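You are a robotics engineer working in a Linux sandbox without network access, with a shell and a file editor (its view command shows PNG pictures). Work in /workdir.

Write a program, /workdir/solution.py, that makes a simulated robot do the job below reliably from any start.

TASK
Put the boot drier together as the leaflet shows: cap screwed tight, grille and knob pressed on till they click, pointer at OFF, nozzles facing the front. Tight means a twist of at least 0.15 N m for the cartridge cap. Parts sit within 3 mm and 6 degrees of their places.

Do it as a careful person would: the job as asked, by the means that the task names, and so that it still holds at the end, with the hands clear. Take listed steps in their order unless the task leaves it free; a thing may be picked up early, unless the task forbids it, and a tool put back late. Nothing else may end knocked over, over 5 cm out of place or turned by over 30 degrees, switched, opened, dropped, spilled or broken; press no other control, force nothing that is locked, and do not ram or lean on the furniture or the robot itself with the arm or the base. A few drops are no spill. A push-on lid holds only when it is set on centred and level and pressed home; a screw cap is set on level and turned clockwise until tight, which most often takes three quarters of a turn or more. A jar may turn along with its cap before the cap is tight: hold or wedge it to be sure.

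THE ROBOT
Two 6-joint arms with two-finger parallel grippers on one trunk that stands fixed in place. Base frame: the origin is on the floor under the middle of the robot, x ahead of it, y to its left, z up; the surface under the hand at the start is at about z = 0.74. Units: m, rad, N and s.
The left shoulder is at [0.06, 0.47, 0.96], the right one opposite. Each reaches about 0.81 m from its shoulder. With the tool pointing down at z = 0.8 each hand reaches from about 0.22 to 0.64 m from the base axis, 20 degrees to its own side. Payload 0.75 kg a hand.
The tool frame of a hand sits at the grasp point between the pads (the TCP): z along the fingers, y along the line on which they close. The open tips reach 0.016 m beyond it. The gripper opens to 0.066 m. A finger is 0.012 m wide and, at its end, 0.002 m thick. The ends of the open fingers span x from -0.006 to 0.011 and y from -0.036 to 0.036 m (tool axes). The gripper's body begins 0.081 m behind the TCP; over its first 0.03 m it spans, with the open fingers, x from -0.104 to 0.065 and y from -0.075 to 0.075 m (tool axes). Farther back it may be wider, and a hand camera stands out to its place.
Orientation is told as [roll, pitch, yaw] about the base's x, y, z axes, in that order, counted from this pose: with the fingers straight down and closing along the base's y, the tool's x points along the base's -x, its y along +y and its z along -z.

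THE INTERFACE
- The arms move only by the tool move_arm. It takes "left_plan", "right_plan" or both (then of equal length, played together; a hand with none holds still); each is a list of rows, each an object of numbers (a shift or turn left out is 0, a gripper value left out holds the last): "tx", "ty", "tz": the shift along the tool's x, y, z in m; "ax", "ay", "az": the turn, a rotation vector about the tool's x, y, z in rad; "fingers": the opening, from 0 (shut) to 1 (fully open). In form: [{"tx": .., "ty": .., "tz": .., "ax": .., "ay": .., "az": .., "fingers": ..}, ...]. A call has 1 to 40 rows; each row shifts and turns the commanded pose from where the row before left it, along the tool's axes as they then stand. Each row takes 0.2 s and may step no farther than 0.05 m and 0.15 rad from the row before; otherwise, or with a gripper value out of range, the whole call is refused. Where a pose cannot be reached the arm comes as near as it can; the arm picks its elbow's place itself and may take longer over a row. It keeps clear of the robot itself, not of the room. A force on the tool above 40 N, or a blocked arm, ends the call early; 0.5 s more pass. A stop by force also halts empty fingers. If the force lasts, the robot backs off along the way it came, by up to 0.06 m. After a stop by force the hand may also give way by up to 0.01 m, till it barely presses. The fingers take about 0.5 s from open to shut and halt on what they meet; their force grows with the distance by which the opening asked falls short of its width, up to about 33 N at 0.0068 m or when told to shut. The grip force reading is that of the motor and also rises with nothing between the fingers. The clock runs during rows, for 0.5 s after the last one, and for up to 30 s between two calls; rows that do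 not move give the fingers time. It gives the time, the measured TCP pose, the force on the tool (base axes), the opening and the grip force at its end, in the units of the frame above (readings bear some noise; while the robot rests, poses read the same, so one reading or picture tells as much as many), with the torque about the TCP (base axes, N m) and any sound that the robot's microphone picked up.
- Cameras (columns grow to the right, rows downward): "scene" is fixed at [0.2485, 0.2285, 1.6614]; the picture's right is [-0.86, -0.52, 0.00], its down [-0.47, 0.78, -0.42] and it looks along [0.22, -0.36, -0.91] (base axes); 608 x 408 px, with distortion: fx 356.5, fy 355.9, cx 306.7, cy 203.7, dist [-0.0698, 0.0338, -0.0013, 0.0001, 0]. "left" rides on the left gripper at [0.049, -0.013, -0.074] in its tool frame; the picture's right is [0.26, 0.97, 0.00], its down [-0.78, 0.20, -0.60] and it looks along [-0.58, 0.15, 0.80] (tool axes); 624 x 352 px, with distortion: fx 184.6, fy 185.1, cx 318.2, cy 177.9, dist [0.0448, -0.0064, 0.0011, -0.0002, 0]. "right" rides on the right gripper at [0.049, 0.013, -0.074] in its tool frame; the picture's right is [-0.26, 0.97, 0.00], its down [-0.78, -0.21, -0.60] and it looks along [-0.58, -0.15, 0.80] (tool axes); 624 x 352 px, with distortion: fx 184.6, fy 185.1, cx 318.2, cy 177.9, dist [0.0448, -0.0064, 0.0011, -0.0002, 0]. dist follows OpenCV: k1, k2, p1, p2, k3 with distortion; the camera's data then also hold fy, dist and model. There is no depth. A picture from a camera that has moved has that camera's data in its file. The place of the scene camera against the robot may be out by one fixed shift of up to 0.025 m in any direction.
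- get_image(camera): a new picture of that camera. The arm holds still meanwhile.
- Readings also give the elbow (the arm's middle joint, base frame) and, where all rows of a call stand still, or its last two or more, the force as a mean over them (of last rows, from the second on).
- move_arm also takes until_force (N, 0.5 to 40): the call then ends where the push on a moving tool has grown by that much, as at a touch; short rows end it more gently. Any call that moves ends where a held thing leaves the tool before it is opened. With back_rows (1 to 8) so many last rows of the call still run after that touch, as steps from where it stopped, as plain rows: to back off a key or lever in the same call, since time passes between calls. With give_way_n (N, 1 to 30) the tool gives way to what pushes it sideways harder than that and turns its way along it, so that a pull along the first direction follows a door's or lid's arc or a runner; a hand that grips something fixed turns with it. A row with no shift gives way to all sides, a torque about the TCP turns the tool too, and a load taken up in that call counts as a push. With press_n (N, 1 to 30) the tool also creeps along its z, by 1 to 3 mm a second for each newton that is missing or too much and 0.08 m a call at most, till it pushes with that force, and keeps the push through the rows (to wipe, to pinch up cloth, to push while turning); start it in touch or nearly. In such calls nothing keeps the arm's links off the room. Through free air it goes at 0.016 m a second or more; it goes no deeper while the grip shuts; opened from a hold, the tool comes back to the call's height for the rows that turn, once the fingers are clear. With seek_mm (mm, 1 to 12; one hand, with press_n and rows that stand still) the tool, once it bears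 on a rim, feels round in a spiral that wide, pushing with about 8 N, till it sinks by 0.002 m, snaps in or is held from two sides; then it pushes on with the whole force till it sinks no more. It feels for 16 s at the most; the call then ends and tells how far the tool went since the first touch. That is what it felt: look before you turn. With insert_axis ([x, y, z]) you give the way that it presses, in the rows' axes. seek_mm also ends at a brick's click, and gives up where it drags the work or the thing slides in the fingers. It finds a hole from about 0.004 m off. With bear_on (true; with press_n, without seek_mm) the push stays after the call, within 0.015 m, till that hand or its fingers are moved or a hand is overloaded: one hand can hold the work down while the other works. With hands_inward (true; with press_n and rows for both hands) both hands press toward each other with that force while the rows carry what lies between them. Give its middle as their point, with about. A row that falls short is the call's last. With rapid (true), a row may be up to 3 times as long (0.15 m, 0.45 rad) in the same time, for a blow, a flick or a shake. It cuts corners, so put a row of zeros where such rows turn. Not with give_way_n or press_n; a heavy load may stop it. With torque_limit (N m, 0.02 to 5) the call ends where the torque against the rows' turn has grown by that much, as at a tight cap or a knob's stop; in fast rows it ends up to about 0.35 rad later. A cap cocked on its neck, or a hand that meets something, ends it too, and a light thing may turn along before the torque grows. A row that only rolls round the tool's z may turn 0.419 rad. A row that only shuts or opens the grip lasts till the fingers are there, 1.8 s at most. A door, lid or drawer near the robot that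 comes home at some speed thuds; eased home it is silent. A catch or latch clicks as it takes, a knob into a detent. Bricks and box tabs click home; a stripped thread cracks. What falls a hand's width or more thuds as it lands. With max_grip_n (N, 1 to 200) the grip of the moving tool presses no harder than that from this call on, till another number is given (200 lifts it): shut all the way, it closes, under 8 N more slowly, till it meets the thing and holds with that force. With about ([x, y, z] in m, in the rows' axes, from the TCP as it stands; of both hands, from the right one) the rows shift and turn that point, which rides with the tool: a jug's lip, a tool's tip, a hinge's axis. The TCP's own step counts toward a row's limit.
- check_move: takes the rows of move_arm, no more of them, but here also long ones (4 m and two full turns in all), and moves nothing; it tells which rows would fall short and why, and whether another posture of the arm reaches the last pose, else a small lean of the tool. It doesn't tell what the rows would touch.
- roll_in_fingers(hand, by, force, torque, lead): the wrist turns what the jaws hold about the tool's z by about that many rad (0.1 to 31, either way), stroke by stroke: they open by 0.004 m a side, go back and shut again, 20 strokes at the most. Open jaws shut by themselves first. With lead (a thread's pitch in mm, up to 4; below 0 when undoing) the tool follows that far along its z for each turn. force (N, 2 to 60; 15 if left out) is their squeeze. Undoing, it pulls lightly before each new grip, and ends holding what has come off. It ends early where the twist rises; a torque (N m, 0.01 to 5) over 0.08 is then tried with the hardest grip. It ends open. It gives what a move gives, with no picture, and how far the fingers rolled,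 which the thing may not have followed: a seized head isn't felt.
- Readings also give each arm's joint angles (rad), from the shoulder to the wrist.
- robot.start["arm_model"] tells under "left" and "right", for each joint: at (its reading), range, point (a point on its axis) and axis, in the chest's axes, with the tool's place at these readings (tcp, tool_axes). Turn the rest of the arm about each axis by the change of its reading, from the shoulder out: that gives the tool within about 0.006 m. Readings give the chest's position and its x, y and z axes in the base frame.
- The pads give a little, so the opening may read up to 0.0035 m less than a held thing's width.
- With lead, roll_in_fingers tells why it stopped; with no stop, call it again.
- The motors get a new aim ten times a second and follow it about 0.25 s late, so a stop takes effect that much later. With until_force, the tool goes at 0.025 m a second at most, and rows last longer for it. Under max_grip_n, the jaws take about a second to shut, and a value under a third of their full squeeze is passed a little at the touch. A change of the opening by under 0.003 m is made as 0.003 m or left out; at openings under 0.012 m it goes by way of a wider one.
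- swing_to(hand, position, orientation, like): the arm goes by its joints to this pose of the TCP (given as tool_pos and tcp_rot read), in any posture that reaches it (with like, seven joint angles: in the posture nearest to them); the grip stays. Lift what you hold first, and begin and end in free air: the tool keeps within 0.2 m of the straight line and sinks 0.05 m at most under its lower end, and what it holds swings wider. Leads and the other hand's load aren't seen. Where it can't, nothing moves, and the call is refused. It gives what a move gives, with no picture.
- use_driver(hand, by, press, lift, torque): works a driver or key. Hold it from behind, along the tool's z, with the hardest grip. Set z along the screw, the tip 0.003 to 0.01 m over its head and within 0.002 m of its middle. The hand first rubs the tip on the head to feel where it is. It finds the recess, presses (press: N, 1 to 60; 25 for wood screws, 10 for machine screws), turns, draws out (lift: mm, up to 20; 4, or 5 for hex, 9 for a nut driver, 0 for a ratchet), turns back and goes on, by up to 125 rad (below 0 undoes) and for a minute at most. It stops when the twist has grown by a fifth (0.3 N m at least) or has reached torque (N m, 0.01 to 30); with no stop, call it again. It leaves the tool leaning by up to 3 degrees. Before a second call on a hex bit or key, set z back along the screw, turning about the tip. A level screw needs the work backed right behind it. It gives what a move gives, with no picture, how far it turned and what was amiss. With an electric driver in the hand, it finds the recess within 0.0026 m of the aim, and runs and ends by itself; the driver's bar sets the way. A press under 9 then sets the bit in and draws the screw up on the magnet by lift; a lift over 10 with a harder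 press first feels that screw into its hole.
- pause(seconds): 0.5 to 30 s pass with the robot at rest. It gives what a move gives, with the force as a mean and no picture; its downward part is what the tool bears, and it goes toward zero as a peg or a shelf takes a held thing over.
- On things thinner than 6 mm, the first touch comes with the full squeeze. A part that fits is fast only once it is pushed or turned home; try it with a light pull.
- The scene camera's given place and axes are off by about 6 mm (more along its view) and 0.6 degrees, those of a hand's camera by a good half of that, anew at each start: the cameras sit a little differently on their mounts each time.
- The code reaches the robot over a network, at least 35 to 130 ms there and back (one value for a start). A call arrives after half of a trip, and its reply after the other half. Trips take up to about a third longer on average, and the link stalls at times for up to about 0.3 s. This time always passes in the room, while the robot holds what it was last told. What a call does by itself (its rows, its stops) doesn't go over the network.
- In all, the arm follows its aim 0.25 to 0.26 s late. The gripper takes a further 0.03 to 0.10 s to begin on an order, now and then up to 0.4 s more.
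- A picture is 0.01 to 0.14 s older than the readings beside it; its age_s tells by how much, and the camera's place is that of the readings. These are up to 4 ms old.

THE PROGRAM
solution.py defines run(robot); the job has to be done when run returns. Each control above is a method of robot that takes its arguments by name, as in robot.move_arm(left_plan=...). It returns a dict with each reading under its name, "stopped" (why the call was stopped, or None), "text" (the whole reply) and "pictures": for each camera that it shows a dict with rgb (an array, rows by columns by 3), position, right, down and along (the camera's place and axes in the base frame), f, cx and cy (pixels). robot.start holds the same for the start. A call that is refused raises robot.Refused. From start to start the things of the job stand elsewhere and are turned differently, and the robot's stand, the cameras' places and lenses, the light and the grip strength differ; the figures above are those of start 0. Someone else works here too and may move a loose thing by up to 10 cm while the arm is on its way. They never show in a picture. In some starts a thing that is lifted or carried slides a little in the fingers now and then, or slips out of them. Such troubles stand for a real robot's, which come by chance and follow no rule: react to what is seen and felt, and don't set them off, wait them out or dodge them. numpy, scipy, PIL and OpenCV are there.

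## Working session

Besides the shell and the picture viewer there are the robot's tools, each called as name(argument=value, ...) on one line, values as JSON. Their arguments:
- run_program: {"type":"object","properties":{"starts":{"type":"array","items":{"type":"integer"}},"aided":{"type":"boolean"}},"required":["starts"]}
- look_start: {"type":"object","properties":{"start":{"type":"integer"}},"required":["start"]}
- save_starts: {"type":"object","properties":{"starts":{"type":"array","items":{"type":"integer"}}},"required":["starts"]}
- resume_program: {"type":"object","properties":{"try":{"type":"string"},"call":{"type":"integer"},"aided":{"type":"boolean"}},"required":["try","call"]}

Start 0 reads:
t: 0.0
left_tool_pos: [0.2772, 0.0848, 1.0644]
left_tcp_rot: [0.009, 0.007, 0.0]
left_wrist_force: [0.0, -0.5, -0.4]
left_torque: [0.01, -0.01, 0.02]
left_opening: 0.066
left_finger_force: 0.2
left_joint angles: [1.056, 0.304, 0.0, 1.148, 0.002, 1.702, 1.054]
left_elbow: [0.1321, 0.342, 1.2281]
right_tool_pos: [0.3397, -0.2447, 1.0689]
right_tcp_rot: [-0.007, 0.009, 0.002]
right_wrist_force: [0.0, -0.6, 0.0]
right_torque: [0.01, -0.01, 0.03]
right_opening: 0.066
right_finger_force: 0.1
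right_joint angles: [0.679, 0.007, 0.0, 1.534, 0.0, 1.613, 0.677]
right_elbow: [0.1082, -0.4311, 1.26]
chest position: [-0.0, 0.0, 0.9601]
chest axes: [[1.0, 0.0004, 0.0], [-0.0004, 1.0, 0.0], [0.0, 0.0, 1.0]]
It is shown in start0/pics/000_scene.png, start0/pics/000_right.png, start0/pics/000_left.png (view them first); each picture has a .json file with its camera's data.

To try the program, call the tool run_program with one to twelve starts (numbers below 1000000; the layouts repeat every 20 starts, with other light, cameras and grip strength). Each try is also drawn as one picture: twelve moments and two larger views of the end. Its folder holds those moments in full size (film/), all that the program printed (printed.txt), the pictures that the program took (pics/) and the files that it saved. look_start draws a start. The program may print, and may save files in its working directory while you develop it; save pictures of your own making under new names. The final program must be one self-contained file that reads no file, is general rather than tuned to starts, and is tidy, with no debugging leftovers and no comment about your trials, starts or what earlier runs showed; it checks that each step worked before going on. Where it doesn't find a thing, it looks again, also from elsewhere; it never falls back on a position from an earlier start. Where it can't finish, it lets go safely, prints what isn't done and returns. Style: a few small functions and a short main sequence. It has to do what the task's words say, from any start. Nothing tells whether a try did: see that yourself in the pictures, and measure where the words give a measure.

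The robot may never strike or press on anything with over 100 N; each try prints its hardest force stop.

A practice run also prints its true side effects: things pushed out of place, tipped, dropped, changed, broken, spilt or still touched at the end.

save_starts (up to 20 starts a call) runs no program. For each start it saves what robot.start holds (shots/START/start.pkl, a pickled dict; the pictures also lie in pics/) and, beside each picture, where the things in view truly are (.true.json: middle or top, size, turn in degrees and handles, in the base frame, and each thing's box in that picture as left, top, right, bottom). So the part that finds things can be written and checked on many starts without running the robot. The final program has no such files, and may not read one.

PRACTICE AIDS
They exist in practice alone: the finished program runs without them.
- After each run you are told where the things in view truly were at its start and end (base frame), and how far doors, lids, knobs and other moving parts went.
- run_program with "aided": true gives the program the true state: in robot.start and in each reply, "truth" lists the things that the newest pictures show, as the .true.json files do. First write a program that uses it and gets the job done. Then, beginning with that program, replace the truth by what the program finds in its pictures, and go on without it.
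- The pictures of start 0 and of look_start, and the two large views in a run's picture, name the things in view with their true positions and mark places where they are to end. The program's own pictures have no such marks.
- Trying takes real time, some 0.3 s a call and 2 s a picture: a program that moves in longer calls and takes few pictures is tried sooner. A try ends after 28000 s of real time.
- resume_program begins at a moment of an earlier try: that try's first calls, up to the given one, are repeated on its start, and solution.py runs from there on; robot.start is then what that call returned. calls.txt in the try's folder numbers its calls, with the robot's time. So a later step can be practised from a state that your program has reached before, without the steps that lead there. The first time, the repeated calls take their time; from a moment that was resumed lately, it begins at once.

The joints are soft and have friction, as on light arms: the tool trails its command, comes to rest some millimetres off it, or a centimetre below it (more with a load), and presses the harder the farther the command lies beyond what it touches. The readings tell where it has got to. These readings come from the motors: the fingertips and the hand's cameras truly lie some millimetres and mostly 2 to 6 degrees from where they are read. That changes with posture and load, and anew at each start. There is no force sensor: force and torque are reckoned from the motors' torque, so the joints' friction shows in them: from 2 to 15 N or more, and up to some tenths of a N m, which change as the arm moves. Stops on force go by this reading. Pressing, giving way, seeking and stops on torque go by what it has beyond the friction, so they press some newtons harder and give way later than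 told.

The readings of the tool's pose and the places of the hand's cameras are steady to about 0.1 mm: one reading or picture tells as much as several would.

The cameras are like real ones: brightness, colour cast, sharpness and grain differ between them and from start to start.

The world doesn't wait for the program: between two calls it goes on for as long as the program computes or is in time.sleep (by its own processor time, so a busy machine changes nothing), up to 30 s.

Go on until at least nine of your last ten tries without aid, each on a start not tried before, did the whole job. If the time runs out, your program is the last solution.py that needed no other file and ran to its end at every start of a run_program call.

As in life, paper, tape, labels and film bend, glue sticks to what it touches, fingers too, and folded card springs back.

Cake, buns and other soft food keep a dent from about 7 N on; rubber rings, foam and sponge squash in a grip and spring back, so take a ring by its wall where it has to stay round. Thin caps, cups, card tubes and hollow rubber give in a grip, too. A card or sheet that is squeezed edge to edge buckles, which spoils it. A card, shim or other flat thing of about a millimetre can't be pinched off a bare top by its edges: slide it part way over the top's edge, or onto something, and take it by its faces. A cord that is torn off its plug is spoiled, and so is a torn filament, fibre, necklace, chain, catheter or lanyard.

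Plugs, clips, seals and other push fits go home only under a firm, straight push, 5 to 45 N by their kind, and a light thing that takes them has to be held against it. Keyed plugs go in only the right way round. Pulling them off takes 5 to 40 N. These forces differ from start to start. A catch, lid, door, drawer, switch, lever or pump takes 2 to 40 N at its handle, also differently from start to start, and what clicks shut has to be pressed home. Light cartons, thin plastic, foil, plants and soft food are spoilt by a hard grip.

```bash
cd /workdir; ls -laR . | head -50; cat start0/pics/*.json; nproc; python3 -V; pip list 2>/dev/null
```

```text
.:
total 16
drwxr-xr-x  4 agent agent 4096 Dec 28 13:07 .
drwxr-xr-x 22 root  root  4096 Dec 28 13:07 ..
drwxr-xr-x  2 agent agent 4096 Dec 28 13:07 pics
drwxr-xr-x  3 agent agent 4096 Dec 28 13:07 start0

./pics:
total 8
drwxr-xr-x 2 agent agent 4096 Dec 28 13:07 .
drwxr-xr-x 4 agent agent 4096 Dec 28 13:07 ..

./start0:
total 12
drwxr-xr-x 3 agent agent 4096 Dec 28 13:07 .
drwxr-xr-x 4 agent agent 4096 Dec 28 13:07 ..
drwxr-xr-x 2 agent agent 4096 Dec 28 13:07 pics

./start0/pics:
total 1020
drwxr-xr-x 2 agent agent   4096 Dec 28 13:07 .
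drwxr-xr-x 3 agent agent   4096 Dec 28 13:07 ..
-rw-r--r-- 1 agent agent    275 Jan  1  1970 000_left.json
-rw-r--r-- 1 agent agent 304644 Jan  1  1970 000_left.png
-rw-r--r-- 1 agent agent    280 Jan  1  1970 000_right.json
-rw-r--r-- 1 agent agent 317809 Jan  1  1970 000_right.png
-rw-r--r-- 1 agent agent    278 Jan  1  1970 000_scene.json
-rw-r--r-- 1 agent agent 396977 Jan  1  1970 000_scene.png
{"position": [0.2287, 0.0712, 1.14], "right": [-0.2561, 0.9666, 0.0116], "down": [0.7795, 0.1995, 0.5938], "along": [0.5716, 0.1611, -0.8045], "f": 184.6, "cx": 318.2, "cy": 177.9, "fy": 185.1, "dist": [0.0448, -0.0064, 0.0011, -0.0002, 0], "model": "radial", "age_s": 0.023}{"position": [0.2913, -0.2303, 1.1431], "right": [0.2542, 0.9671, -0.0088], "down": [0.7812, -0.1999, 0.5913], "along": [0.5702, -0.1573, -0.8063], "f": 184.6, "cx": 318.2, "cy": 177.9, "fy": 185.1, "dist": [0.0448, -0.0064, 0.0011, -0.0002, 0], "model": "radial", "age_s": 0.041}{"position": [0.2485, 0.2285, 1.6614], "right": [-0.8567, -0.5158, 0.0], "down": [-0.4676, 0.7766, -0.4221], "along": [0.2177, -0.3616, -0.9065], "f": 356.5, "cx": 306.7, "cy": 203.7, "fy": 355.9, "dist": [-0.0698, 0.0338, -0.0013, 0.0001, 0], "model": "radial", "age_s": 0.029}2
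Python 3.13.15
```

View /workdir/start0/pics/000_scene.png

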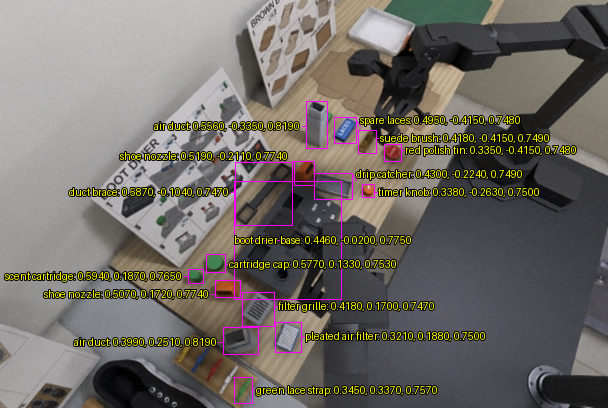

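View /workdir/start0/pics/000_right.png

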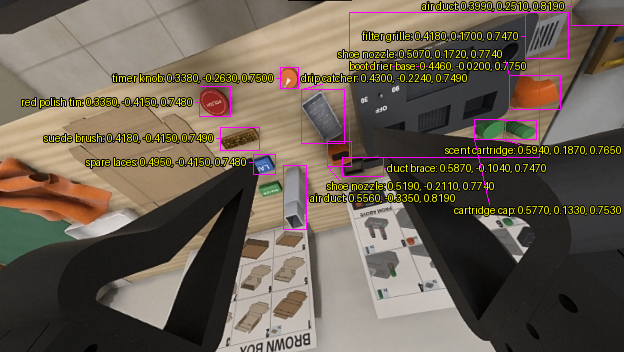

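View /workdir/start0/pics/000_left.png

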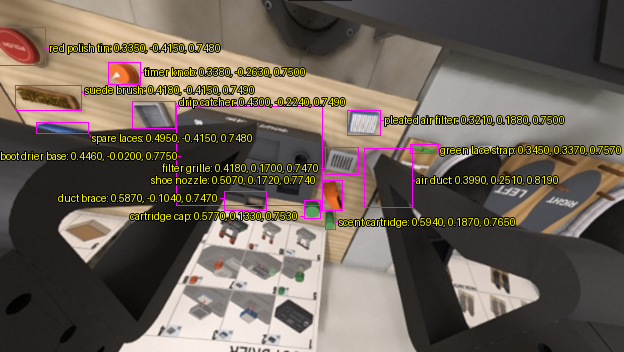

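save_starts(starts=[0,1,2,3,4,5,6,7,8,9,10,11,12,13,14,15,16,17,18,19])

```text
shots/0: start.pkl, pics/000_scene.true.json, pics/000_right.true.json, pics/000_left.true.json
shots/1: start.pkl, pics/000_scene.true.json, pics/000_right.true.json, pics/000_left.true.json
shots/2: start.pkl, pics/000_scene.true.json, pics/000_right.true.json, pics/000_left.true.json
shots/3: start.pkl, pics/000_scene.true.json, pics/000_right.true.json, pics/000_left.true.json
shots/4: start.pkl, pics/000_scene.true.json, pics/000_right.true.json, pics/000_left.true.json
shots/5: start.pkl, pics/000_scene.true.json, pics/000_right.true.json, pics/000_left.true.json
shots/6: start.pkl, pics/000_scene.true.json, pics/000_right.true.json, pics/000_left.true.json
shots/7: start.pkl, pics/000_scene.true.json, pics/000_right.true.json, pics/000_left.true.json
shots/8: start.pkl, pics/000_scene.true.json, pics/000_right.true.json, pics/000_left.true.json
shots/9: start.pkl, pics/000_scene.true.json, pics/000_right.true.json, pics/000_left.true.json
shots/10: start.pkl, pics/000_scene.true.json, pics/000_right.true.json, pics/000_left.true.json
shots/11: start.pkl, pics/000_scene.true.json, pics/000_right.true.json, pics/000_left.true.json
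shots/12: start.pkl, pics/000_scene.true.json, pics/000_right.true.json, pics/000_left.true.json
shots/13: start.pkl, pics/000_scene.true.json, pics/000_right.true.json, pics/000_left.true.json
shots/14: start.pkl, pics/000_scene.true.json, pics/000_right.true.json, pics/000_left.true.json
shots/15: start.pkl, pics/000_scene.true.json, pics/000_right.true.json, pics/000_left.true.json
shots/16: start.pkl, pics/000_scene.true.json, pics/000_right.true.json, pics/000_left.true.json
shots/17: start.pkl, pics/000_scene.true.json, pics/000_right.true.json, pics/000_left.true.json
shots/18: start.pkl, pics/000_scene.true.json, pics/000_right.true.json, pics/000_left.true.json
shots/19: start.pkl, pics/000_scene.true.json, pics/000_right.true.json, pics/000_left.true.json
```

```bash
cd /workdir; ls -R shots | head -40; python3 -c "
import numpy, scipy, cv2, PIL; print(numpy.__version__, scipy.__version__, cv2.__version__, PIL.__version__)
try:
    import matplotlib; print(matplotlib.__version__)
except Exception as e: print(e)
"; free -g; df -h . ; which gcc g++
```

```text
shots:
0
1
10
11
12
13
14
15
16
17
18
19
2
3
4
5
6
7
8
9

shots/0:
pics
start.pkl

shots/0/pics:
000_left.json
000_left.png
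000_left.true.json
000_right.json
000_right.png
000_right.true.json
000_scene.json
000_scene.png
000_scene.true.json

shots/1:
pics
start.pkl
2.3.5 1.16.1 4.12.0 12.3.0
No module named 'matplotlib'
               total        used        free      shared  buff/cache   available
Mem:               3           0           3           0           0           3
Swap:              0           0           0
Filesystem      Size  Used Avail Use% Mounted on
/dev/vda        252G  1.4G   80G   2% /which: no gcc in (/usr/local/sbin:/usr/local/bin:/usr/sbin:/usr/bin:/sbin:/bin)
which: no g++ in (/usr/local/sbin:/usr/local/bin:/usr/sbin:/usr/bin:/sbin:/bin)
```

```bash
cd /workdir; cat shots/0/pics/000_scene.true.json; echo; python3 -c "
import pickle
s=pickle.load(open('shots/0/start.pkl','rb'))
for k,v in s.items():
    if k=='pictures':
        for c,p in v.items(): print(c,{a:(b if a!='rgb' else b.shape) for a,b in p.items()})
    else: print(k,repr(v))
"
```

```text
{"time_s": 0.0, "things": [{"name": "boot drier base", "centre": [0.446, -0.02, 0.775], "size": [0.27, 0.16, 0.071], "yaw": -89.0, "tilt": 0, "foot_top_z": [0.74, 0.811], "box": [234, 181, 341, 299]}, {"name": "pleated air filter", "centre": [0.321, 0.188, 0.75], "size": [0.056, 0.042, 0.02], "yaw": -82.0, "tilt": 0, "foot_top_z": [0.74, 0.76], "box": [275, 322, 301, 352]}, {"name": "scent cartridge", "centre": [0.594, 0.187, 0.765], "size": [0.025, 0.025, 0.05], "yaw": -43.0, "tilt": 0, "foot_top_z": [0.74, 0.79], "box": [188, 269, 203, 283]}, {"name": "drip catcher", "centre": [0.43, -0.224, 0.749], "size": [0.1, 0.05, 0.018], "yaw": -165.0, "tilt": 0, "foot_top_z": [0.74, 0.758], "box": [314, 173, 352, 199]}, {"name": "air duct", "centre": [0.399, 0.251, 0.819], "size": [0.05, 0.036, 0.159], "yaw": -130.0, "tilt":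 0, "foot_top_z": [0.74, 0.899], "box": [223, 327, 258, 354]}, {"name": "shoe nozzle", "centre": [0.507, 0.172, 0.774], "size": [0.05, 0.041, 0.069], "yaw": -148.0, "tilt": 0, "foot_top_z": [0.74, 0.809], "box": [215, 280, 240, 297]}, {"name": "air duct", "centre": [0.556, -0.335, 0.819], "size": [0.05, 0.036, 0.159], "yaw": -178.0, "tilt": 0, "foot_top_z": [0.74, 0.899], "box": [306, 101, 327, 148]}, {"name": "shoe nozzle", "centre": [0.519, -0.211, 0.774], "size": [0.05, 0.041, 0.069], "yaw": -92.0, "tilt": 0, "foot_top_z": [0.74, 0.809], "box": [294, 161, 314, 185]}, {"name": "duct brace", "centre": [0.587, -0.104, 0.747], "size": [0.214, 0.04, 0.014], "yaw": -94.0, "tilt": 0, "foot_top_z": [0.74, 0.754], "box": [235, 162, 292, 225]}, {"name": "filter grille", "centre": [0.418, 0.17, 0.747], "size": [0.065, 0.051, 0.015], "yaw": -90.0, "tilt": 0, "foot_top_z": [0.74, 0.755], "box": [242, 292, 274, 326]}, {"name": "cartridge cap", "centre": [0.577, 0.133, 0.753], "size": [0.042, 0.042, 0.027], "yaw": -90.0, "tilt": 0, "foot_top_z": [0.74, 0.767], "box": [206, 254, 225, 272]}, {"name": "timer knob", "centre": [0.338, -0.263, 0.75], "size": [0.032, 0.03, 0.02], "yaw": -142.0, "tilt": 0, "foot_top_z": [0.74, 0.76], "box": [362, 184, 374, 197]}, {"name": "red polish tin", "centre": [0.335, -0.415, 0.748], "size": [0.049, 0.049, 0.017], "yaw": -90.0, "tilt": 0, "foot_top_z": [0.74, 0.757], "box": [384, 144, 401, 161]}, {"name": "suede brush", "centre": [0.418, -0.415, 0.749], "size": [0.084, 0.028, 0.018], "yaw": -90.0, "tilt": 0, "foot_top_z": [0.74, 0.757], "box": [358, 130, 376, 153]}, {"name": "spare laces", "centre": [0.495, -0.415, 0.748], "size": [0.08, 0.036, 0.017], "yaw": -90.0, "tilt": 0, "foot_top_z": [0.74, 0.757], "box": [334, 117, 356, 143]}, {"name": "green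 lace strap", "centre": [0.345, 0.337, 0.757], "size": [0.063, 0.009, 0.024], "yaw": -90.0, "tilt": 0, "foot_top_z": [0.745, 0.769], "box": [234, 377, 252, 403]}]}
stopped None
text 't: 0.0\nleft_tool_pos: [0.2772, 0.0848, 1.0644]\nleft_tcp_rot: [0.009, 0.007, 0.0]\nleft_wrist_force: [0.0, -0.5, -0.4]\nleft_torque: [0.01, -0.01, 0.02]\nleft_opening: 0.066\nleft_finger_force: 0.2\nleft_joint angles: [1.056, 0.304, 0.0, 1.148, 0.002, 1.702, 1.054]\nleft_elbow: [0.1321, 0.342, 1.2281]\nright_tool_pos: [0.3397, -0.2447, 1.0689]\nright_tcp_rot: [-0.007, 0.009, 0.002]\nright_wrist_force: [0.0, -0.6, 0.0]\nright_torque: [0.01, -0.01, 0.03]\nright_opening: 0.066\nright_finger_force: 0.1\nright_joint angles: [0.679, 0.007, 0.0, 1.534, 0.0, 1.613, 0.677]\nright_elbow: [0.1082, -0.4311, 1.26]\nchest position: [-0.0, 0.0, 0.9601]\nchest axes: [[1.0, 0.0004, 0.0], [-0.0004, 1.0, 0.0], [0.0, 0.0, 1.0]]'
t 0.0
left_tool_pos [0.2772, 0.0848, 1.0644]
left_tcp_rot [0.009, 0.007, 0.0]
left_wrist_force [0.0, -0.5, -0.4]
left_torque [0.01, -0.01, 0.02]
left_opening 0.066
left_finger_force 0.2
left_joint angles [1.056, 0.304, 0.0, 1.148, 0.002, 1.702, 1.054]
left_elbow [0.1321, 0.342, 1.2281]
right_tool_pos [0.3397, -0.2447, 1.0689]
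right_tcp_rot [-0.007, 0.009, 0.002]
right_wrist_force [0.0, -0.6, 0.0]
right_torque [0.01, -0.01, 0.03]
right_opening 0.066
right_finger_force 0.1
right_joint angles [0.679, 0.007, 0.0, 1.534, 0.0, 1.613, 0.677]
right_elbow [0.1082, -0.4311, 1.26]
chest position [-0.0, 0.0, 0.9601]
chest axes [[1.0, 0.0004, 0.0], [-0.0004, 1.0, 0.0], [0.0, 0.0, 1.0]]
scene {'position': array([0.2485, 0.2285, 1.6614]), 'right': array([-0.8567, -0.5158,  0.    ]), 'down': array([-0.4676,  0.7766, -0.4221]), 'along': array([ 0.2177, -0.3616, -0.9065]), 'f': 356.5, 'cx': 306.7, 'cy': 203.7, 'fy': 355.9, 'dist': array([-0.0698,  0.0338, -0.0013,  0.0001,  0.    ]), 'model': 'radial', 'age_s': 0.029, 'rgb': (408, 608, 3)}
right {'position': array([ 0.2913, -0.2303,  1.1431]), 'right': array([ 0.2542,  0.9671, -0.0088]), 'down': array([ 0.7812, -0.1999,  0.5913]), 'along': array([ 0.5702, -0.1573, -0.8063]), 'f': 184.6, 'cx': 318.2, 'cy': 177.9, 'fy': 185.1, 'dist': array([ 0.0448, -0.0064,  0.0011, -0.0002,  0.    ]), 'model': 'radial', 'age_s': 0.041, 'rgb': (352, 624, 3)}
left {'position': array([0.2287, 0.0712, 1.14  ]), 'right': array([-0.2561,  0.9666,  0.0116]), 'down': array([0.7795, 0.1995, 0.5938]), 'along': array([ 0.5716,  0.1611, -0.8045]), 'f': 184.6, 'cx': 318.2, 'cy': 177.9, 'fy': 185.1, 'dist': array([ 0.0448, -0.0064,  0.0011, -0.0002,  0.    ]), 'model': 'radial', 'age_s': 0.023, 'rgb': (352, 624, 3)}
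arm_model {'left': {'at': [1.05645, 0.30386, 0.0, 1.14773, 0.00175, 1.7017, 1.0547], 'range': [[-3.05433, 3.05433], [-1.81514, 1.22173], [0.0, 0.0], [0.03491, 3.10669], [-3.05433, 3.05433], [-1.8326, 2.19911], [-3.05433, 3.05433]], 'point': [[0.06, 0.47, -0.048], [0.06, 0.47, 0.0], [0.06, 0.47, 0.0], [0.1321, 0.3424, 0.2684], [0.2298, 0.1695, 0.2922], [0.2786, 0.0831, 0.3041], [0.2779, 0.084, 0.1994]], 'axis': [[0.0, 0.0, -1.0], [0.8706, 0.4919, 0.0], [0.0, 0.0, 0.0], [0.8706, 0.4919, 0.0], [-0.4884, 0.8644, -0.119], [0.8707, 0.4917, -0.0018], [0.0072, -0.0092, 0.9999]], 'slides': [False, False, False, False, False, False, False], 'tcp': [0.2773, 0.0849, 0.1044], 'tool_axes': [[-1.0, 0.0011, 0.0064], [0.0012, 1.0, 0.0092], [-0.0064, 0.0092, -0.9999]]}, 'right': {'at': [0.67858, 0.00646, 0.0, 1.53432, 0.0, 1.61303, 0.67701], 'range': [[-3.05433, 3.05433], [-1.81514, 1.22173], [0.0, 0.0], [0.03491, 3.10669], [-3.05433, 3.05433], [-1.8326, 2.19911], [-3.05433, 3.05433]], 'point': [[0.06, -0.47, -0.0481], [0.06, -0.47, 0.0], [0.06, -0.47, 0.0], [0.1079, -0.4314, 0.2996], [0.2635, -0.3059, 0.3056], [0.3413, -0.2432, 0.3086], [0.3403, -0.244, 0.2039]], 'axis': [[0.0, 0.0, 1.0], [-0.6277, 0.7785, 0.0], [0.0, 0.0, 0.0], [-0.6277, 0.7785, 0.0], [0.7781, 0.6274, 0.03], [-0.6277, 0.7785, -0.0001], [-0.0094, -0.0077, -0.9999]], 'slides': [False, False, False, False, False, False, False], 'tcp': [0.3395, -0.2447, 0.1089], 'tool_axes': [[-1.0, -0.0007, 0.0086], [-0.0008, 1.0, -0.0077], [-0.0086, -0.0077, -0.9999]]}}
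```

look_start(start=1)

```text
t: 0.0
left_tool_pos: [0.3341, 0.1179, 0.9968]
left_tcp_rot: [0.012, 0.009, 0.0]
left_wrist_force: [0.6, 0.7, 0.2]
left_torque: [0.0, -0.03, 0.0]
left_opening: 0.0661
left_finger_force: 0.0
left_joint angles: [0.909, 0.319, 0.0, 1.349, 0.0, 1.487, 0.908]
left_elbow: [0.1531, 0.3509, 1.2259]
right_tool_pos: [0.2742, -0.095, 1.0577]
right_tcp_rot: [-0.009, 0.005, 0.004]
right_wrist_force: [-0.1, -0.5, -0.6]
right_torque: [0.01, 0.04, 0.02]
right_opening: 0.0661
right_finger_force: 0.1
right_joint angles: [1.052, 0.26, 0.0, 1.234, 0.0, 1.658, 1.047]
right_elbow: [0.1269, -0.3531, 1.234]
chest position: [0.0001, 0.0, 0.9601]
chest axes: [[1.0, 0.0004, 0.0], [-0.0004, 1.0, 0.0], [0.0, 0.0, 1.0]]
pictures: runs/002_start1/pics/000_scene.png, runs/002_start1/pics/000_right.png, runs/002_start1/pics/000_left.png
```

```bash
cd /workdir; mkdir -p v; python3 -c "
import cv2,numpy as np
for g in range(4):
  ims=[]
  for i in range(g*5,g*5+5):
    ims.append(cv2.imread(f'shots/{i}/pics/000_scene.png'))
  print([i.shape for i in ims])
im=cv2.imread('shots/0/pics/000_scene.png')
cv2.imwrite('v/a.png',cv2.resize(im[0:400,80:450],None,fx=3,fy=3,interpolation=cv2.INTER_CUBIC))
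ims=[cv2.imread(f'shots/{i}/pics/000_scene.png') for i in range(1,10)]
ims=[cv2.resize(i,(608,408)) for i in ims]
cv2.imwrite('v/b.png',np.vstack([np.hstack(ims[j*3:j*3+3]) for j in range(3)]))
"
```

```text
[(408, 608, 3), (408, 608, 3), (408, 608, 3), (408, 608, 3), (408, 608, 3)]
[(408, 608, 3), (408, 608, 3), (408, 608, 3), (408, 608, 3), (408, 608, 3)]
[(408, 608, 3), (408, 608, 3), (408, 608, 3), (408, 608, 3), (408, 608, 3)]
[(408, 608, 3), (408, 608, 3), (408, 608, 3), (408, 608, 3), (408, 608, 3)]
```

View /workdir/v/a.png

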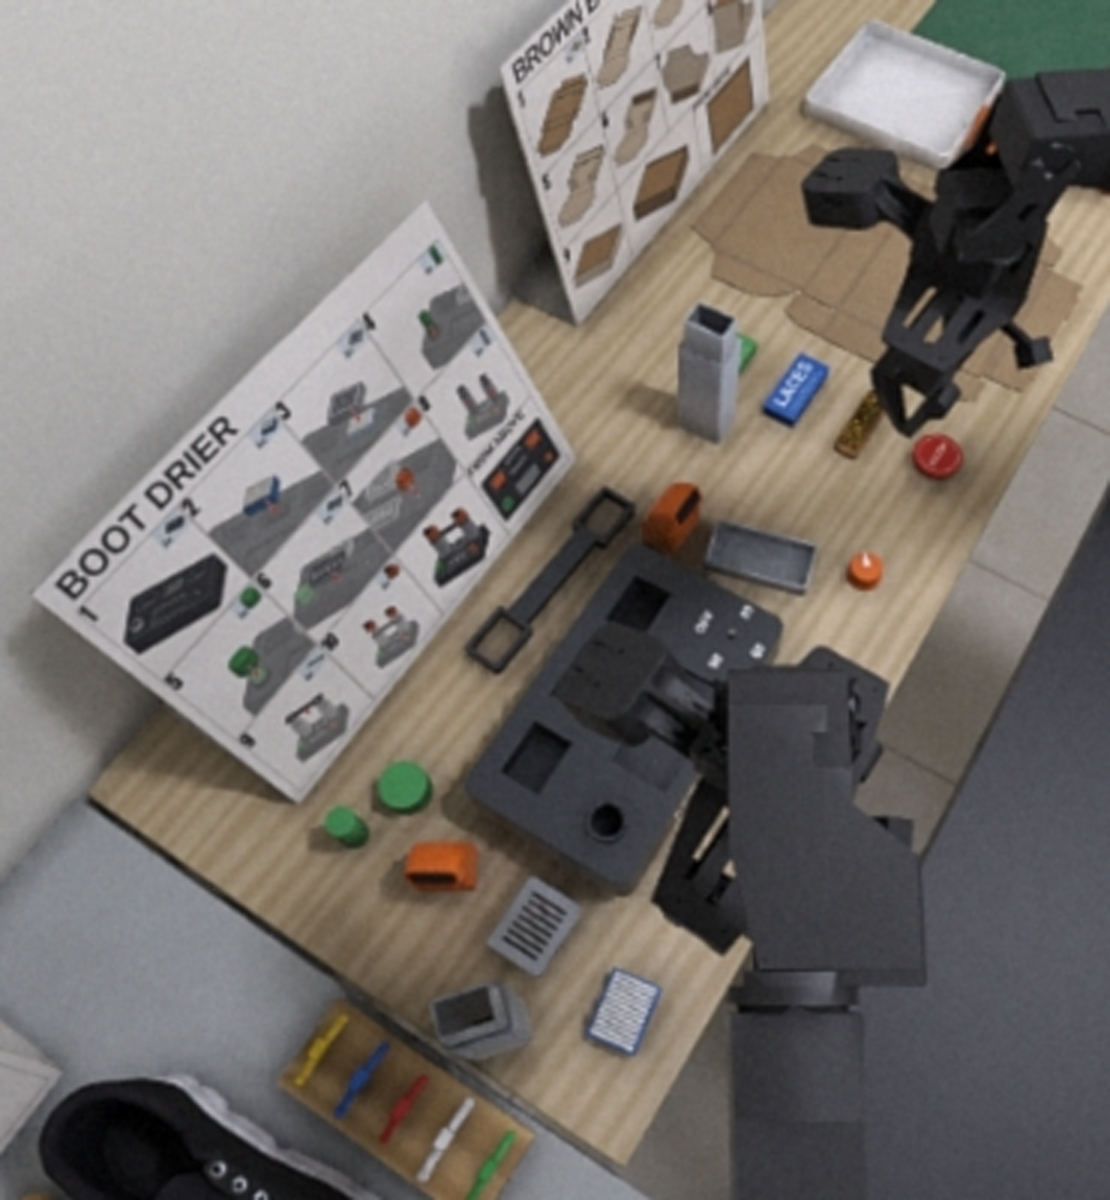

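View /workdir/v/b.png

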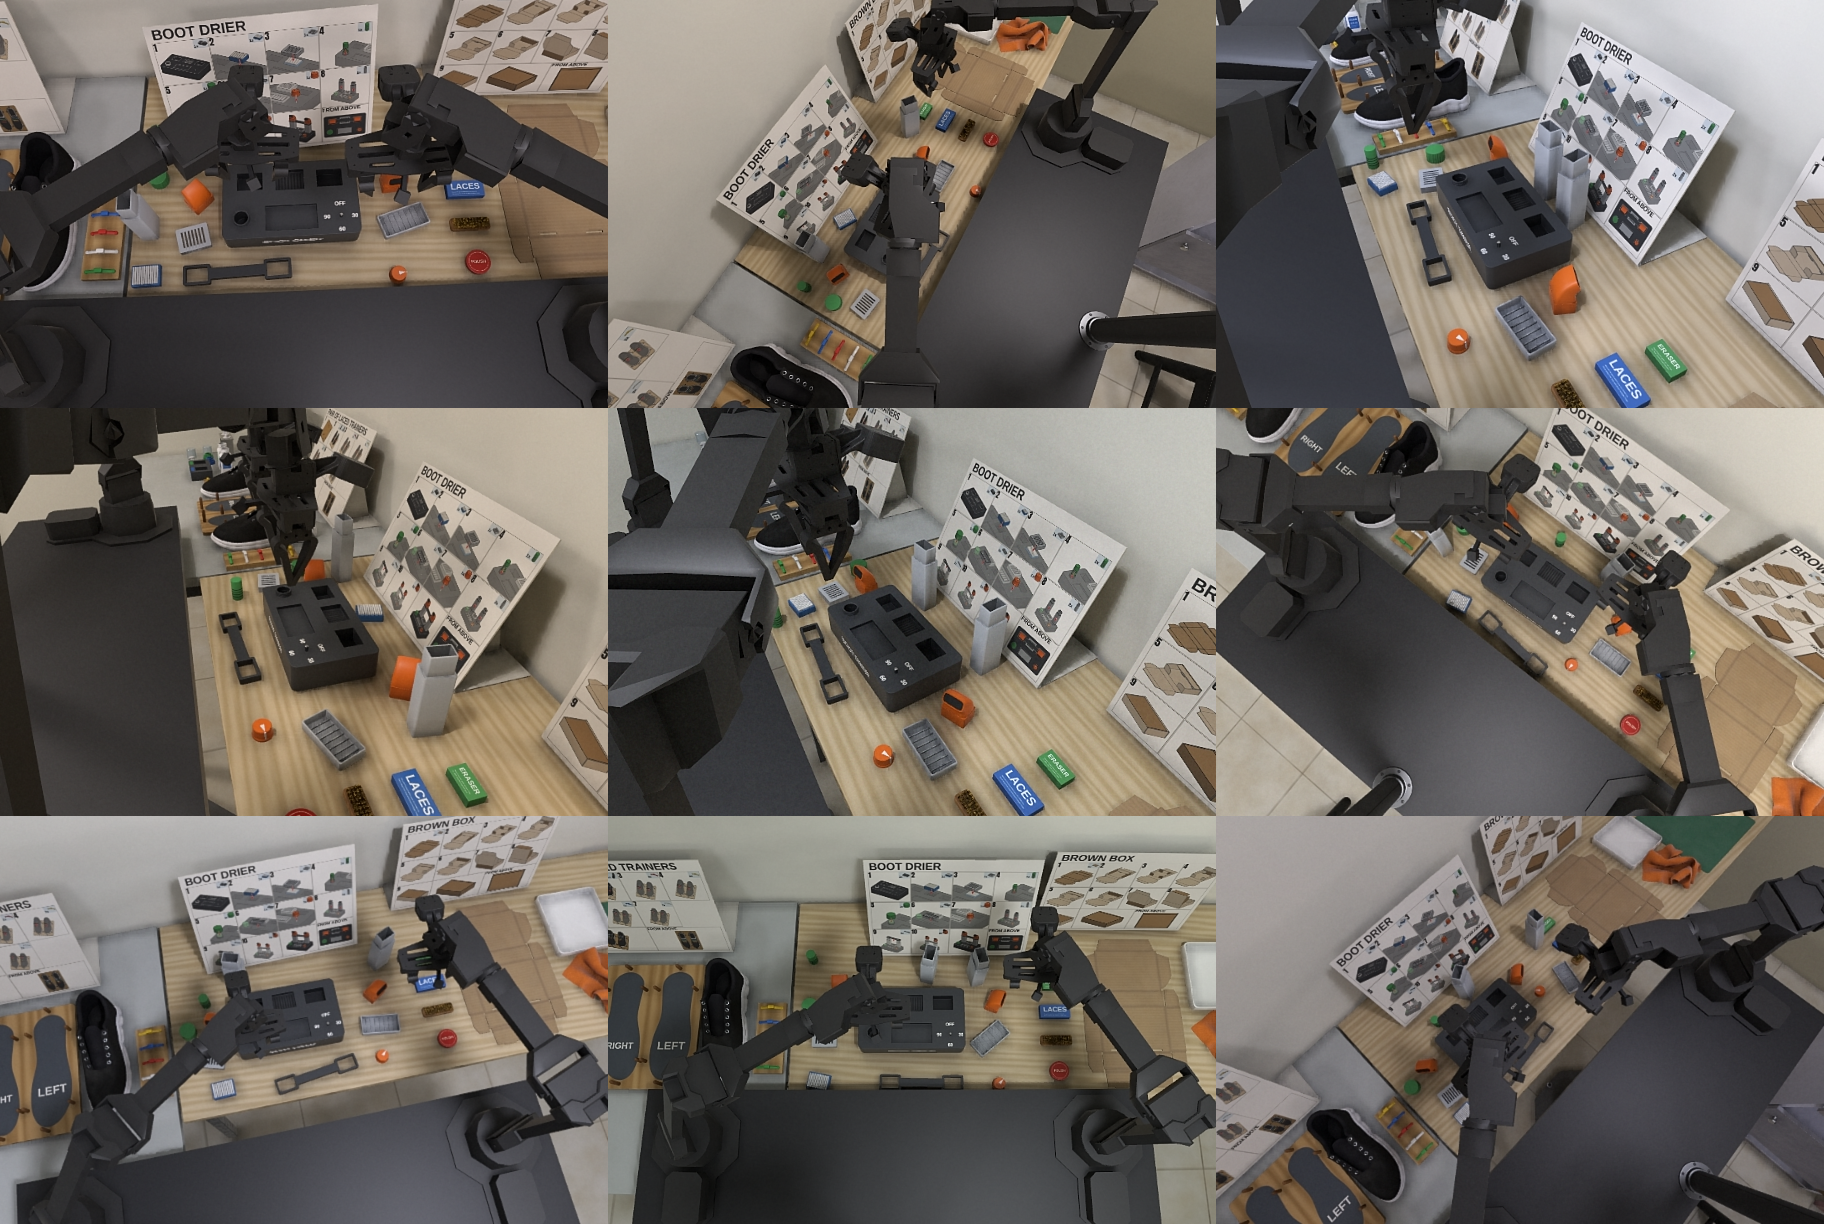

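```bash
cd /workdir; python3 -c "
import json,pickle
for i in range(20):
    d={}
    for c in ['scene','left','right']:
        for t in json.load(open(f'shots/{i}/pics/000_{c}.true.json'))['things']:
            d[(t['name'],tuple(t['centre']))]=t
    s=pickle.load(open(f'shots/{i}/start.pkl','rb'))
    print(i,'cam',s['pictures']['scene']['position'],round(s['pictures']['scene']['f']),s['left_tool_pos'],s['right_tool_pos'])
    print('   ','; '.join(f\"{t['name'].split()[-1]} {t['centre'][0]:.3f},{t['centre'][1]:.3f},{t['yaw']:.0f}\" for k,t in sorted(d.items()) if t['name'].split()[-1] in 'base filter cartridge catcher duct nozzle brace grille cap knob'.split()))
    print('   ',{t['foot_top_z'][0] for t in d.values()}, [ (t['name'],t['centre'][:2]) for k,t in d.items() if t['name'].split()[-1] not in 'base filter cartridge catcher duct nozzle brace grille cap knob'.split()] if i<3 else '')
"
```

```text
0 cam [0.2485 0.2285 1.6614] 356 [0.2772, 0.0848, 1.0644] [0.3397, -0.2447, 1.0689]
    duct 0.399,0.251,-130; duct 0.556,-0.335,-178; base 0.446,-0.020,-89; cap 0.577,0.133,-90; catcher 0.430,-0.224,-165; brace 0.587,-0.104,-94; grille 0.418,0.170,-90; filter 0.321,0.188,-82; cartridge 0.594,0.187,-43; nozzle 0.507,0.172,-148; nozzle 0.519,-0.211,-92; knob 0.338,-0.263,-142
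    {0.74, 0.745} [('red polish tin', [0.335, -0.415]), ('suede brush', [0.418, -0.415]), ('spare laces', [0.495, -0.415]), ('green lace strap', [0.345, 0.337])]
1 cam [0.0143 0.0514 1.6833] 468 [0.3341, 0.1179, 0.9968] [0.2742, -0.095, 1.0577]
    duct 0.336,0.347,-177; duct 0.508,-0.201,-139; base 0.370,0.055,-89; cap 0.446,0.335,159; catcher 0.331,-0.175,108; brace 0.237,0.164,-87; grille 0.309,0.254,-76; filter 0.234,0.344,92; nozzle 0.394,0.247,135; nozzle 0.414,-0.163,-84; knob 0.219,-0.152,-174
    {0.74, 0.745} [('leaflet', [0.59, 0.089]), ('suede brush', [0.318, -0.315]), ('red polish tin', [0.235, -0.315]), ('spare laces', [0.395, -0.315]), ('red lace strap', [0.325, 0.437])]
2 cam [0.1687 0.2019 1.6788] 333 [0.2884, 0.0309, 1.062] [0.4002, -0.3153, 1.0289]
    duct 0.478,-0.326,53; duct 0.509,0.148,-87; base 0.362,-0.018,-90; cap 0.400,0.243,-90; catcher 0.318,-0.225,-92; brace 0.235,0.035,-93; grille 0.325,0.205,-99; filter 0.501,0.029,-121; cartridge 0.489,0.247,166; nozzle 0.394,-0.248,-75; nozzle 0.428,0.176,-116; knob 0.203,-0.230,74
    {0.74} [('spare laces', [0.395, -0.415]), ('suede eraser', [0.472, -0.415]), ('suede brush', [0.318, -0.415]), ('red polish tin', [0.235, -0.415])]
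3 cam [ 0.1678 -0.5866  1.3639] 461 [0.3237, 0.1437, 1.0097] [0.2734, -0.0972, 1.0805]
    duct 0.553,-0.045,15; duct 0.561,0.059,94; base 0.428,0.002,-90; cap 0.393,0.279,-100; catcher 0.367,-0.223,-84; brace 0.293,0.028,-96; grille 0.357,0.196,-103; filter 0.259,0.229,-76; cartridge 0.257,0.311,112; nozzle 0.448,-0.201,70; nozzle 0.513,0.197,-104; knob 0.267,-0.201,-153
    {0.74, 0.745} 
4 cam [ 0.2029 -0.6545  1.2965] 443 [0.3357, 0.1113, 1.006] [0.3246, -0.1407, 1.0084]
    duct 0.518,-0.250,171; duct 0.550,0.242,-83; base 0.415,0.015,-90; cap 0.458,0.295,-92; catcher 0.370,-0.237,-71; brace 0.264,0.034,-86; grille 0.370,0.253,-100; filter 0.552,0.066,164; cartridge 0.289,0.215,-141; nozzle 0.473,0.215,166; nozzle 0.525,-0.167,148; knob 0.269,-0.192,-173
    {0.74, 0.745} 
5 cam [ 0.1542 -0.5716  1.4014] 440 [0.3313, 0.1245, 1.0211] [0.2612, -0.1268, 1.1021]
    duct 0.548,0.106,97; duct 0.557,-0.121,-175; base 0.412,-0.001,-87; cap 0.465,0.290,-81; catcher 0.364,-0.234,-90; brace 0.277,0.041,-94; grille 0.375,0.231,-83; filter 0.295,0.223,-82; cartridge 0.229,0.195,17; nozzle 0.443,-0.196,-67; nozzle 0.450,0.216,-85; knob 0.292,-0.211,-157
    {0.74, 0.745} 
6 cam [ 0.178  -0.0483  1.6907] 364 [0.3289, 0.1315, 1.0454] [0.3857, -0.1612, 0.9755]
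    duct 0.303,0.299,75; duct 0.507,-0.099,77; base 0.368,0.021,-88; cap 0.379,0.289,12; catcher 0.339,-0.224,-89; brace 0.215,-0.007,-95; grille 0.325,0.211,-175; filter 0.214,0.171,-77; cartridge 0.504,0.063,41; nozzle 0.425,-0.199,53; nozzle 0.466,0.210,174; knob 0.264,-0.157,84
    {0.74} 
7 cam [ 0.0323 -0.0307  2.0056] 510 [0.3535, 0.0217, 0.9729] [0.3914, -0.3616, 1.0666]
    duct 0.589,-0.344,115; duct 0.601,0.040,72; base 0.464,-0.069,-91; cap 0.488,0.188,-77; catcher 0.408,-0.304,-97; brace 0.313,-0.115,-82; grille 0.405,0.137,-106; filter 0.320,0.122,-87; cartridge 0.558,0.134,87; nozzle 0.497,-0.312,-56; nozzle 0.497,0.113,-111; knob 0.324,-0.289,-137
    {0.74, 0.745} 
8 cam [ 0.016  -0.0461  2.0497] 510 [0.2875, 0.044, 1.0626] [0.3656, -0.2904, 1.0612]
    duct 0.495,-0.206,-166; duct 0.503,-0.080,164; base 0.365,-0.035,-90; cap 0.409,0.235,-76; catcher 0.322,-0.239,130; brace 0.206,-0.059,-91; grille 0.325,0.194,-90; filter 0.209,0.204,-101; cartridge 0.545,0.235,107; nozzle 0.421,-0.256,-22; nozzle 0.466,0.153,92; knob 0.203,-0.258,-133
    {0.74} 
9 cam [0.2165 0.1542 1.7013] 323 [0.3211, 0.15, 1.0514] [0.2682, -0.1101, 1.0708]
    duct 0.562,-0.243,-3; duct 0.596,0.028,120; base 0.462,0.070,-91; cap 0.500,0.343,-90; catcher 0.400,-0.220,-16; brace 0.326,0.040,-84; grille 0.404,0.279,-96; filter 0.336,0.290,-90; cartridge 0.588,0.160,-48; nozzle 0.511,0.272,-130; nozzle 0.516,-0.115,-51; knob 0.431,-0.127,-43
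    {0.74, 0.745} 
10 cam [0.0467 0.6843 1.3162] 444 [0.265, 0.1184, 1.0778] [0.3387, -0.1014, 0.9752]
    duct 0.502,-0.124,132; duct 0.503,0.183,150; base 0.373,0.078,-89; cap 0.396,0.336,-95; catcher 0.305,-0.163,88; brace 0.217,0.059,-86; grille 0.325,0.282,96; filter 0.226,0.265,-71; cartridge 0.503,0.054,82; nozzle 0.411,-0.105,-79; nozzle 0.464,0.263,72; knob 0.225,-0.104,-120
    {0.74} 
11 cam [ 0.2311 -0.0788  1.6795] 364 [0.3032, 0.1834, 1.0771] [0.2815, -0.07, 1.0473]
    duct 0.546,0.089,-31; duct 0.565,0.350,17; base 0.411,0.060,-92; cap 0.467,0.282,-101; catcher 0.387,-0.172,-83; brace 0.271,0.061,-86; grille 0.375,0.301,78; filter 0.288,0.311,-77; cartridge 0.533,0.193,15; nozzle 0.492,-0.150,-82; nozzle 0.542,0.254,-25; knob 0.258,-0.094,-124
    {0.74, 0.745} 
12 cam [ 0.1446 -0.0128  1.7097] 418 [0.3704, 0.1946, 1.0185] [0.3394, -0.1004, 1.0162]
    duct 0.488,0.192,68; duct 0.501,-0.229,-115; base 0.365,0.065,-90; cap 0.375,0.248,-76; catcher 0.319,-0.168,-99; brace 0.218,0.030,-88; grille 0.324,0.322,-168; filter 0.213,0.252,-95; cartridge 0.226,0.184,123; nozzle 0.435,-0.133,-61; nozzle 0.485,0.285,-122; knob 0.226,-0.154,-156
    {0.74, 0.745} 
13 cam [-0.0529 -0.219   2.0236] 510 [0.3523, 0.0319, 1.0015] [0.3424, -0.2407, 1.0822]
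    duct 0.615,-0.308,-49; duct 0.652,0.238,-36; base 0.426,-0.026,-90; cap 0.490,0.247,-175; catcher 0.329,-0.317,-179; brace 0.274,0.017,-83; grille 0.383,0.178,179; filter 0.284,0.219,-76; cartridge 0.559,0.084,-45; nozzle 0.468,-0.226,-95; nozzle 0.524,0.169,-129; knob 0.305,-0.181,164
    {0.74, 0.745} 
14 cam [-0.1096 -0.0733  1.996 ] 510 [0.351, 0.0449, 0.974] [0.4079, -0.3033, 1.0595]
    duct 0.473,-0.340,131; duct 0.571,0.230,-72; base 0.392,-0.041,-92; cap 0.392,0.245,-88; catcher 0.367,-0.267,-85; brace 0.234,-0.025,-82; grille 0.313,0.182,-82; filter 0.226,0.205,-78; cartridge 0.462,0.194,113; nozzle 0.395,0.172,36; nozzle 0.478,-0.225,-64; knob 0.238,-0.243,-144
    {0.74} 
15 cam [ 0.0665 -0.6939  1.3452] 508 [0.3426, 0.0908, 1.0201] [0.3482, -0.2314, 1.0466]
    duct 0.390,0.196,173; duct 0.586,-0.191,-107; base 0.454,-0.070,-87; cap 0.489,0.190,-85; catcher 0.518,-0.370,0; brace 0.321,-0.099,-91; grille 0.418,0.120,-90; filter 0.319,0.089,-76; cartridge 0.575,0.159,96; nozzle 0.495,0.127,-88; nozzle 0.538,-0.275,-42; knob 0.311,-0.305,-158
    {0.74, 0.745} 
16 cam [ 0.1151 -0.2843  1.6819] 435 [0.3493, 0.0604, 1.0298] [0.4179, -0.2861, 1.0236]
    duct 0.491,0.150,148; duct 0.501,-0.068,0; base 0.358,-0.030,-87; cap 0.446,0.243,-89; catcher 0.409,-0.318,16; brace 0.212,0.015,-90; grille 0.317,0.160,-84; filter 0.220,0.217,-73; cartridge 0.295,0.242,-37; nozzle 0.313,-0.232,-74; nozzle 0.415,0.164,-113; knob 0.234,-0.259,-163
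    {0.74} 
17 cam [0.2255 0.0381 1.7641] 435 [0.2892, 0.0259, 1.0598] [0.4225, -0.2875, 1.045]
    duct 0.559,-0.319,-130; duct 0.695,0.258,-46; base 0.455,-0.024,-92; cap 0.589,0.211,-84; catcher 0.364,-0.329,-178; brace 0.306,-0.074,-87; grille 0.413,0.169,-88; filter 0.356,0.255,6; cartridge 0.569,0.075,-99; nozzle 0.518,0.164,-120; nozzle 0.520,-0.210,-79; knob 0.428,-0.248,-17
    {0.74} 
18 cam [-0.0566  0.0974  1.99  ] 510 [0.3382, 0.1061, 1.0438] [0.3107, -0.1703, 1.0928]
    duct 0.405,-0.258,-5; duct 0.630,0.283,-159; base 0.399,0.010,-88; cap 0.522,0.294,-91; catcher 0.489,-0.208,-79; brace 0.259,0.047,-92; grille 0.374,0.253,-103; filter 0.293,0.204,-115; cartridge 0.534,0.000,115; nozzle 0.376,-0.171,-80; nozzle 0.463,0.202,-143; knob 0.305,-0.247,-160
    {0.74, 0.745} 
19 cam [0.2625 0.0854 1.701 ] 360 [0.2847, 0.0562, 1.0651] [0.3593, -0.2143, 1.0573]
    duct 0.598,-0.220,-154; duct 0.623,0.239,4; base 0.475,-0.017,-88; cap 0.456,0.249,55; catcher 0.471,-0.300,174; brace 0.326,-0.008,-85; grille 0.417,0.170,-87; filter 0.297,0.165,-91; cartridge 0.593,0.029,117; nozzle 0.503,-0.212,-66; nozzle 0.527,0.173,-162; knob 0.320,-0.224,-138
    {0.74, 0.745} 
```

```bash
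cd /workdir; cat > lib0.py <<'EOF'
import numpy as np, pickle, cv2
from scipy.spatial.transform import Rotation as Rot
R0=np.diag([-1.,1,-1])
def rpy2R(r): return Rot.from_euler('xyz',r).as_matrix()@R0
def R2rpy(R): return Rot.from_matrix(R@R0).as_euler('xyz')
def rows_between(p0,Ra,p1,Rb,step=0.04,turn=0.13,n=None):
    rv=Rot.from_matrix(Ra.T@Rb).as_rotvec()
    if n is None: n=max(1,int(np.ceil(max(np.linalg.norm(p1-p0)/step,np.linalg.norm(rv)/turn))))
    rows=[];R=Ra;d=(p1-p0)/n;dR=Rot.from_rotvec(rv/n).as_matrix()
    for i in range(n):
        t=R.T@d
        rows.append(dict(tx=float(t[0]),ty=float(t[1]),tz=float(t[2]),ax=float(rv[0]/n),ay=float(rv[1]/n),az=float(rv[2]/n)))
        R=R@dR
    return rows
class Arm:
    def __init__(s,robot,hand):
        s.robot=robot;s.hand=hand;s.last=robot.start
        s.p=np.array(robot.start[hand+'_tool_pos']);s.R=rpy2R(robot.start[hand+'_tcp_rot'])
    def go(s,p,rpy,fingers=None,step=0.04,**kw):
        p=np.array(p,float);R=rpy2R(rpy) if np.ndim(rpy)==1 else rpy
        rows=rows_between(s.p,s.R,p,R,step)
        if fingers is not None:
            for r in rows:r['fingers']=fingers
        while rows:
            r=s.robot.move_arm(**{s.hand+'_plan':rows[:40]},**kw);rows=rows[40:]
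        s.p,s.R=p,R;s.last=r
        h=s.hand
        print(h,'cmd',p.round(4),R2rpy(R).round(3),'got',r[h+'_tool_pos'],r[h+'_tcp_rot'],'F',r[h+'_wrist_force'],'stop',r['stopped'],'t',r['t'],'pics',list(r.get('pictures',{})))
        return r
EOF
cat > e1.py <<'EOF'
def run(robot):
    print(robot.start['truth'])
    L=Arm(robot,'left');Rr=Arm(robot,'right')
    r=L.go([0.3,0.35,1.05],[0,0,0])
    print(r['text']);print(r.keys())
    for z in (1.0,0.93):
        for y in (-0.14,-0.05,0.05,0.14):
            r=Rr.go([0.57+(z-0.93)*0.4,y,z],[0,-0.6,0])
            g=robot.get_image(camera='right')
    print(g['text'],g.keys())
    Rr.go([0.3,-0.35,1.05],[0,0,0])
    robot.get_image(camera='scene')
EOF
cat lib0.py e1.py > solution.py
```

```text
(no output)
```

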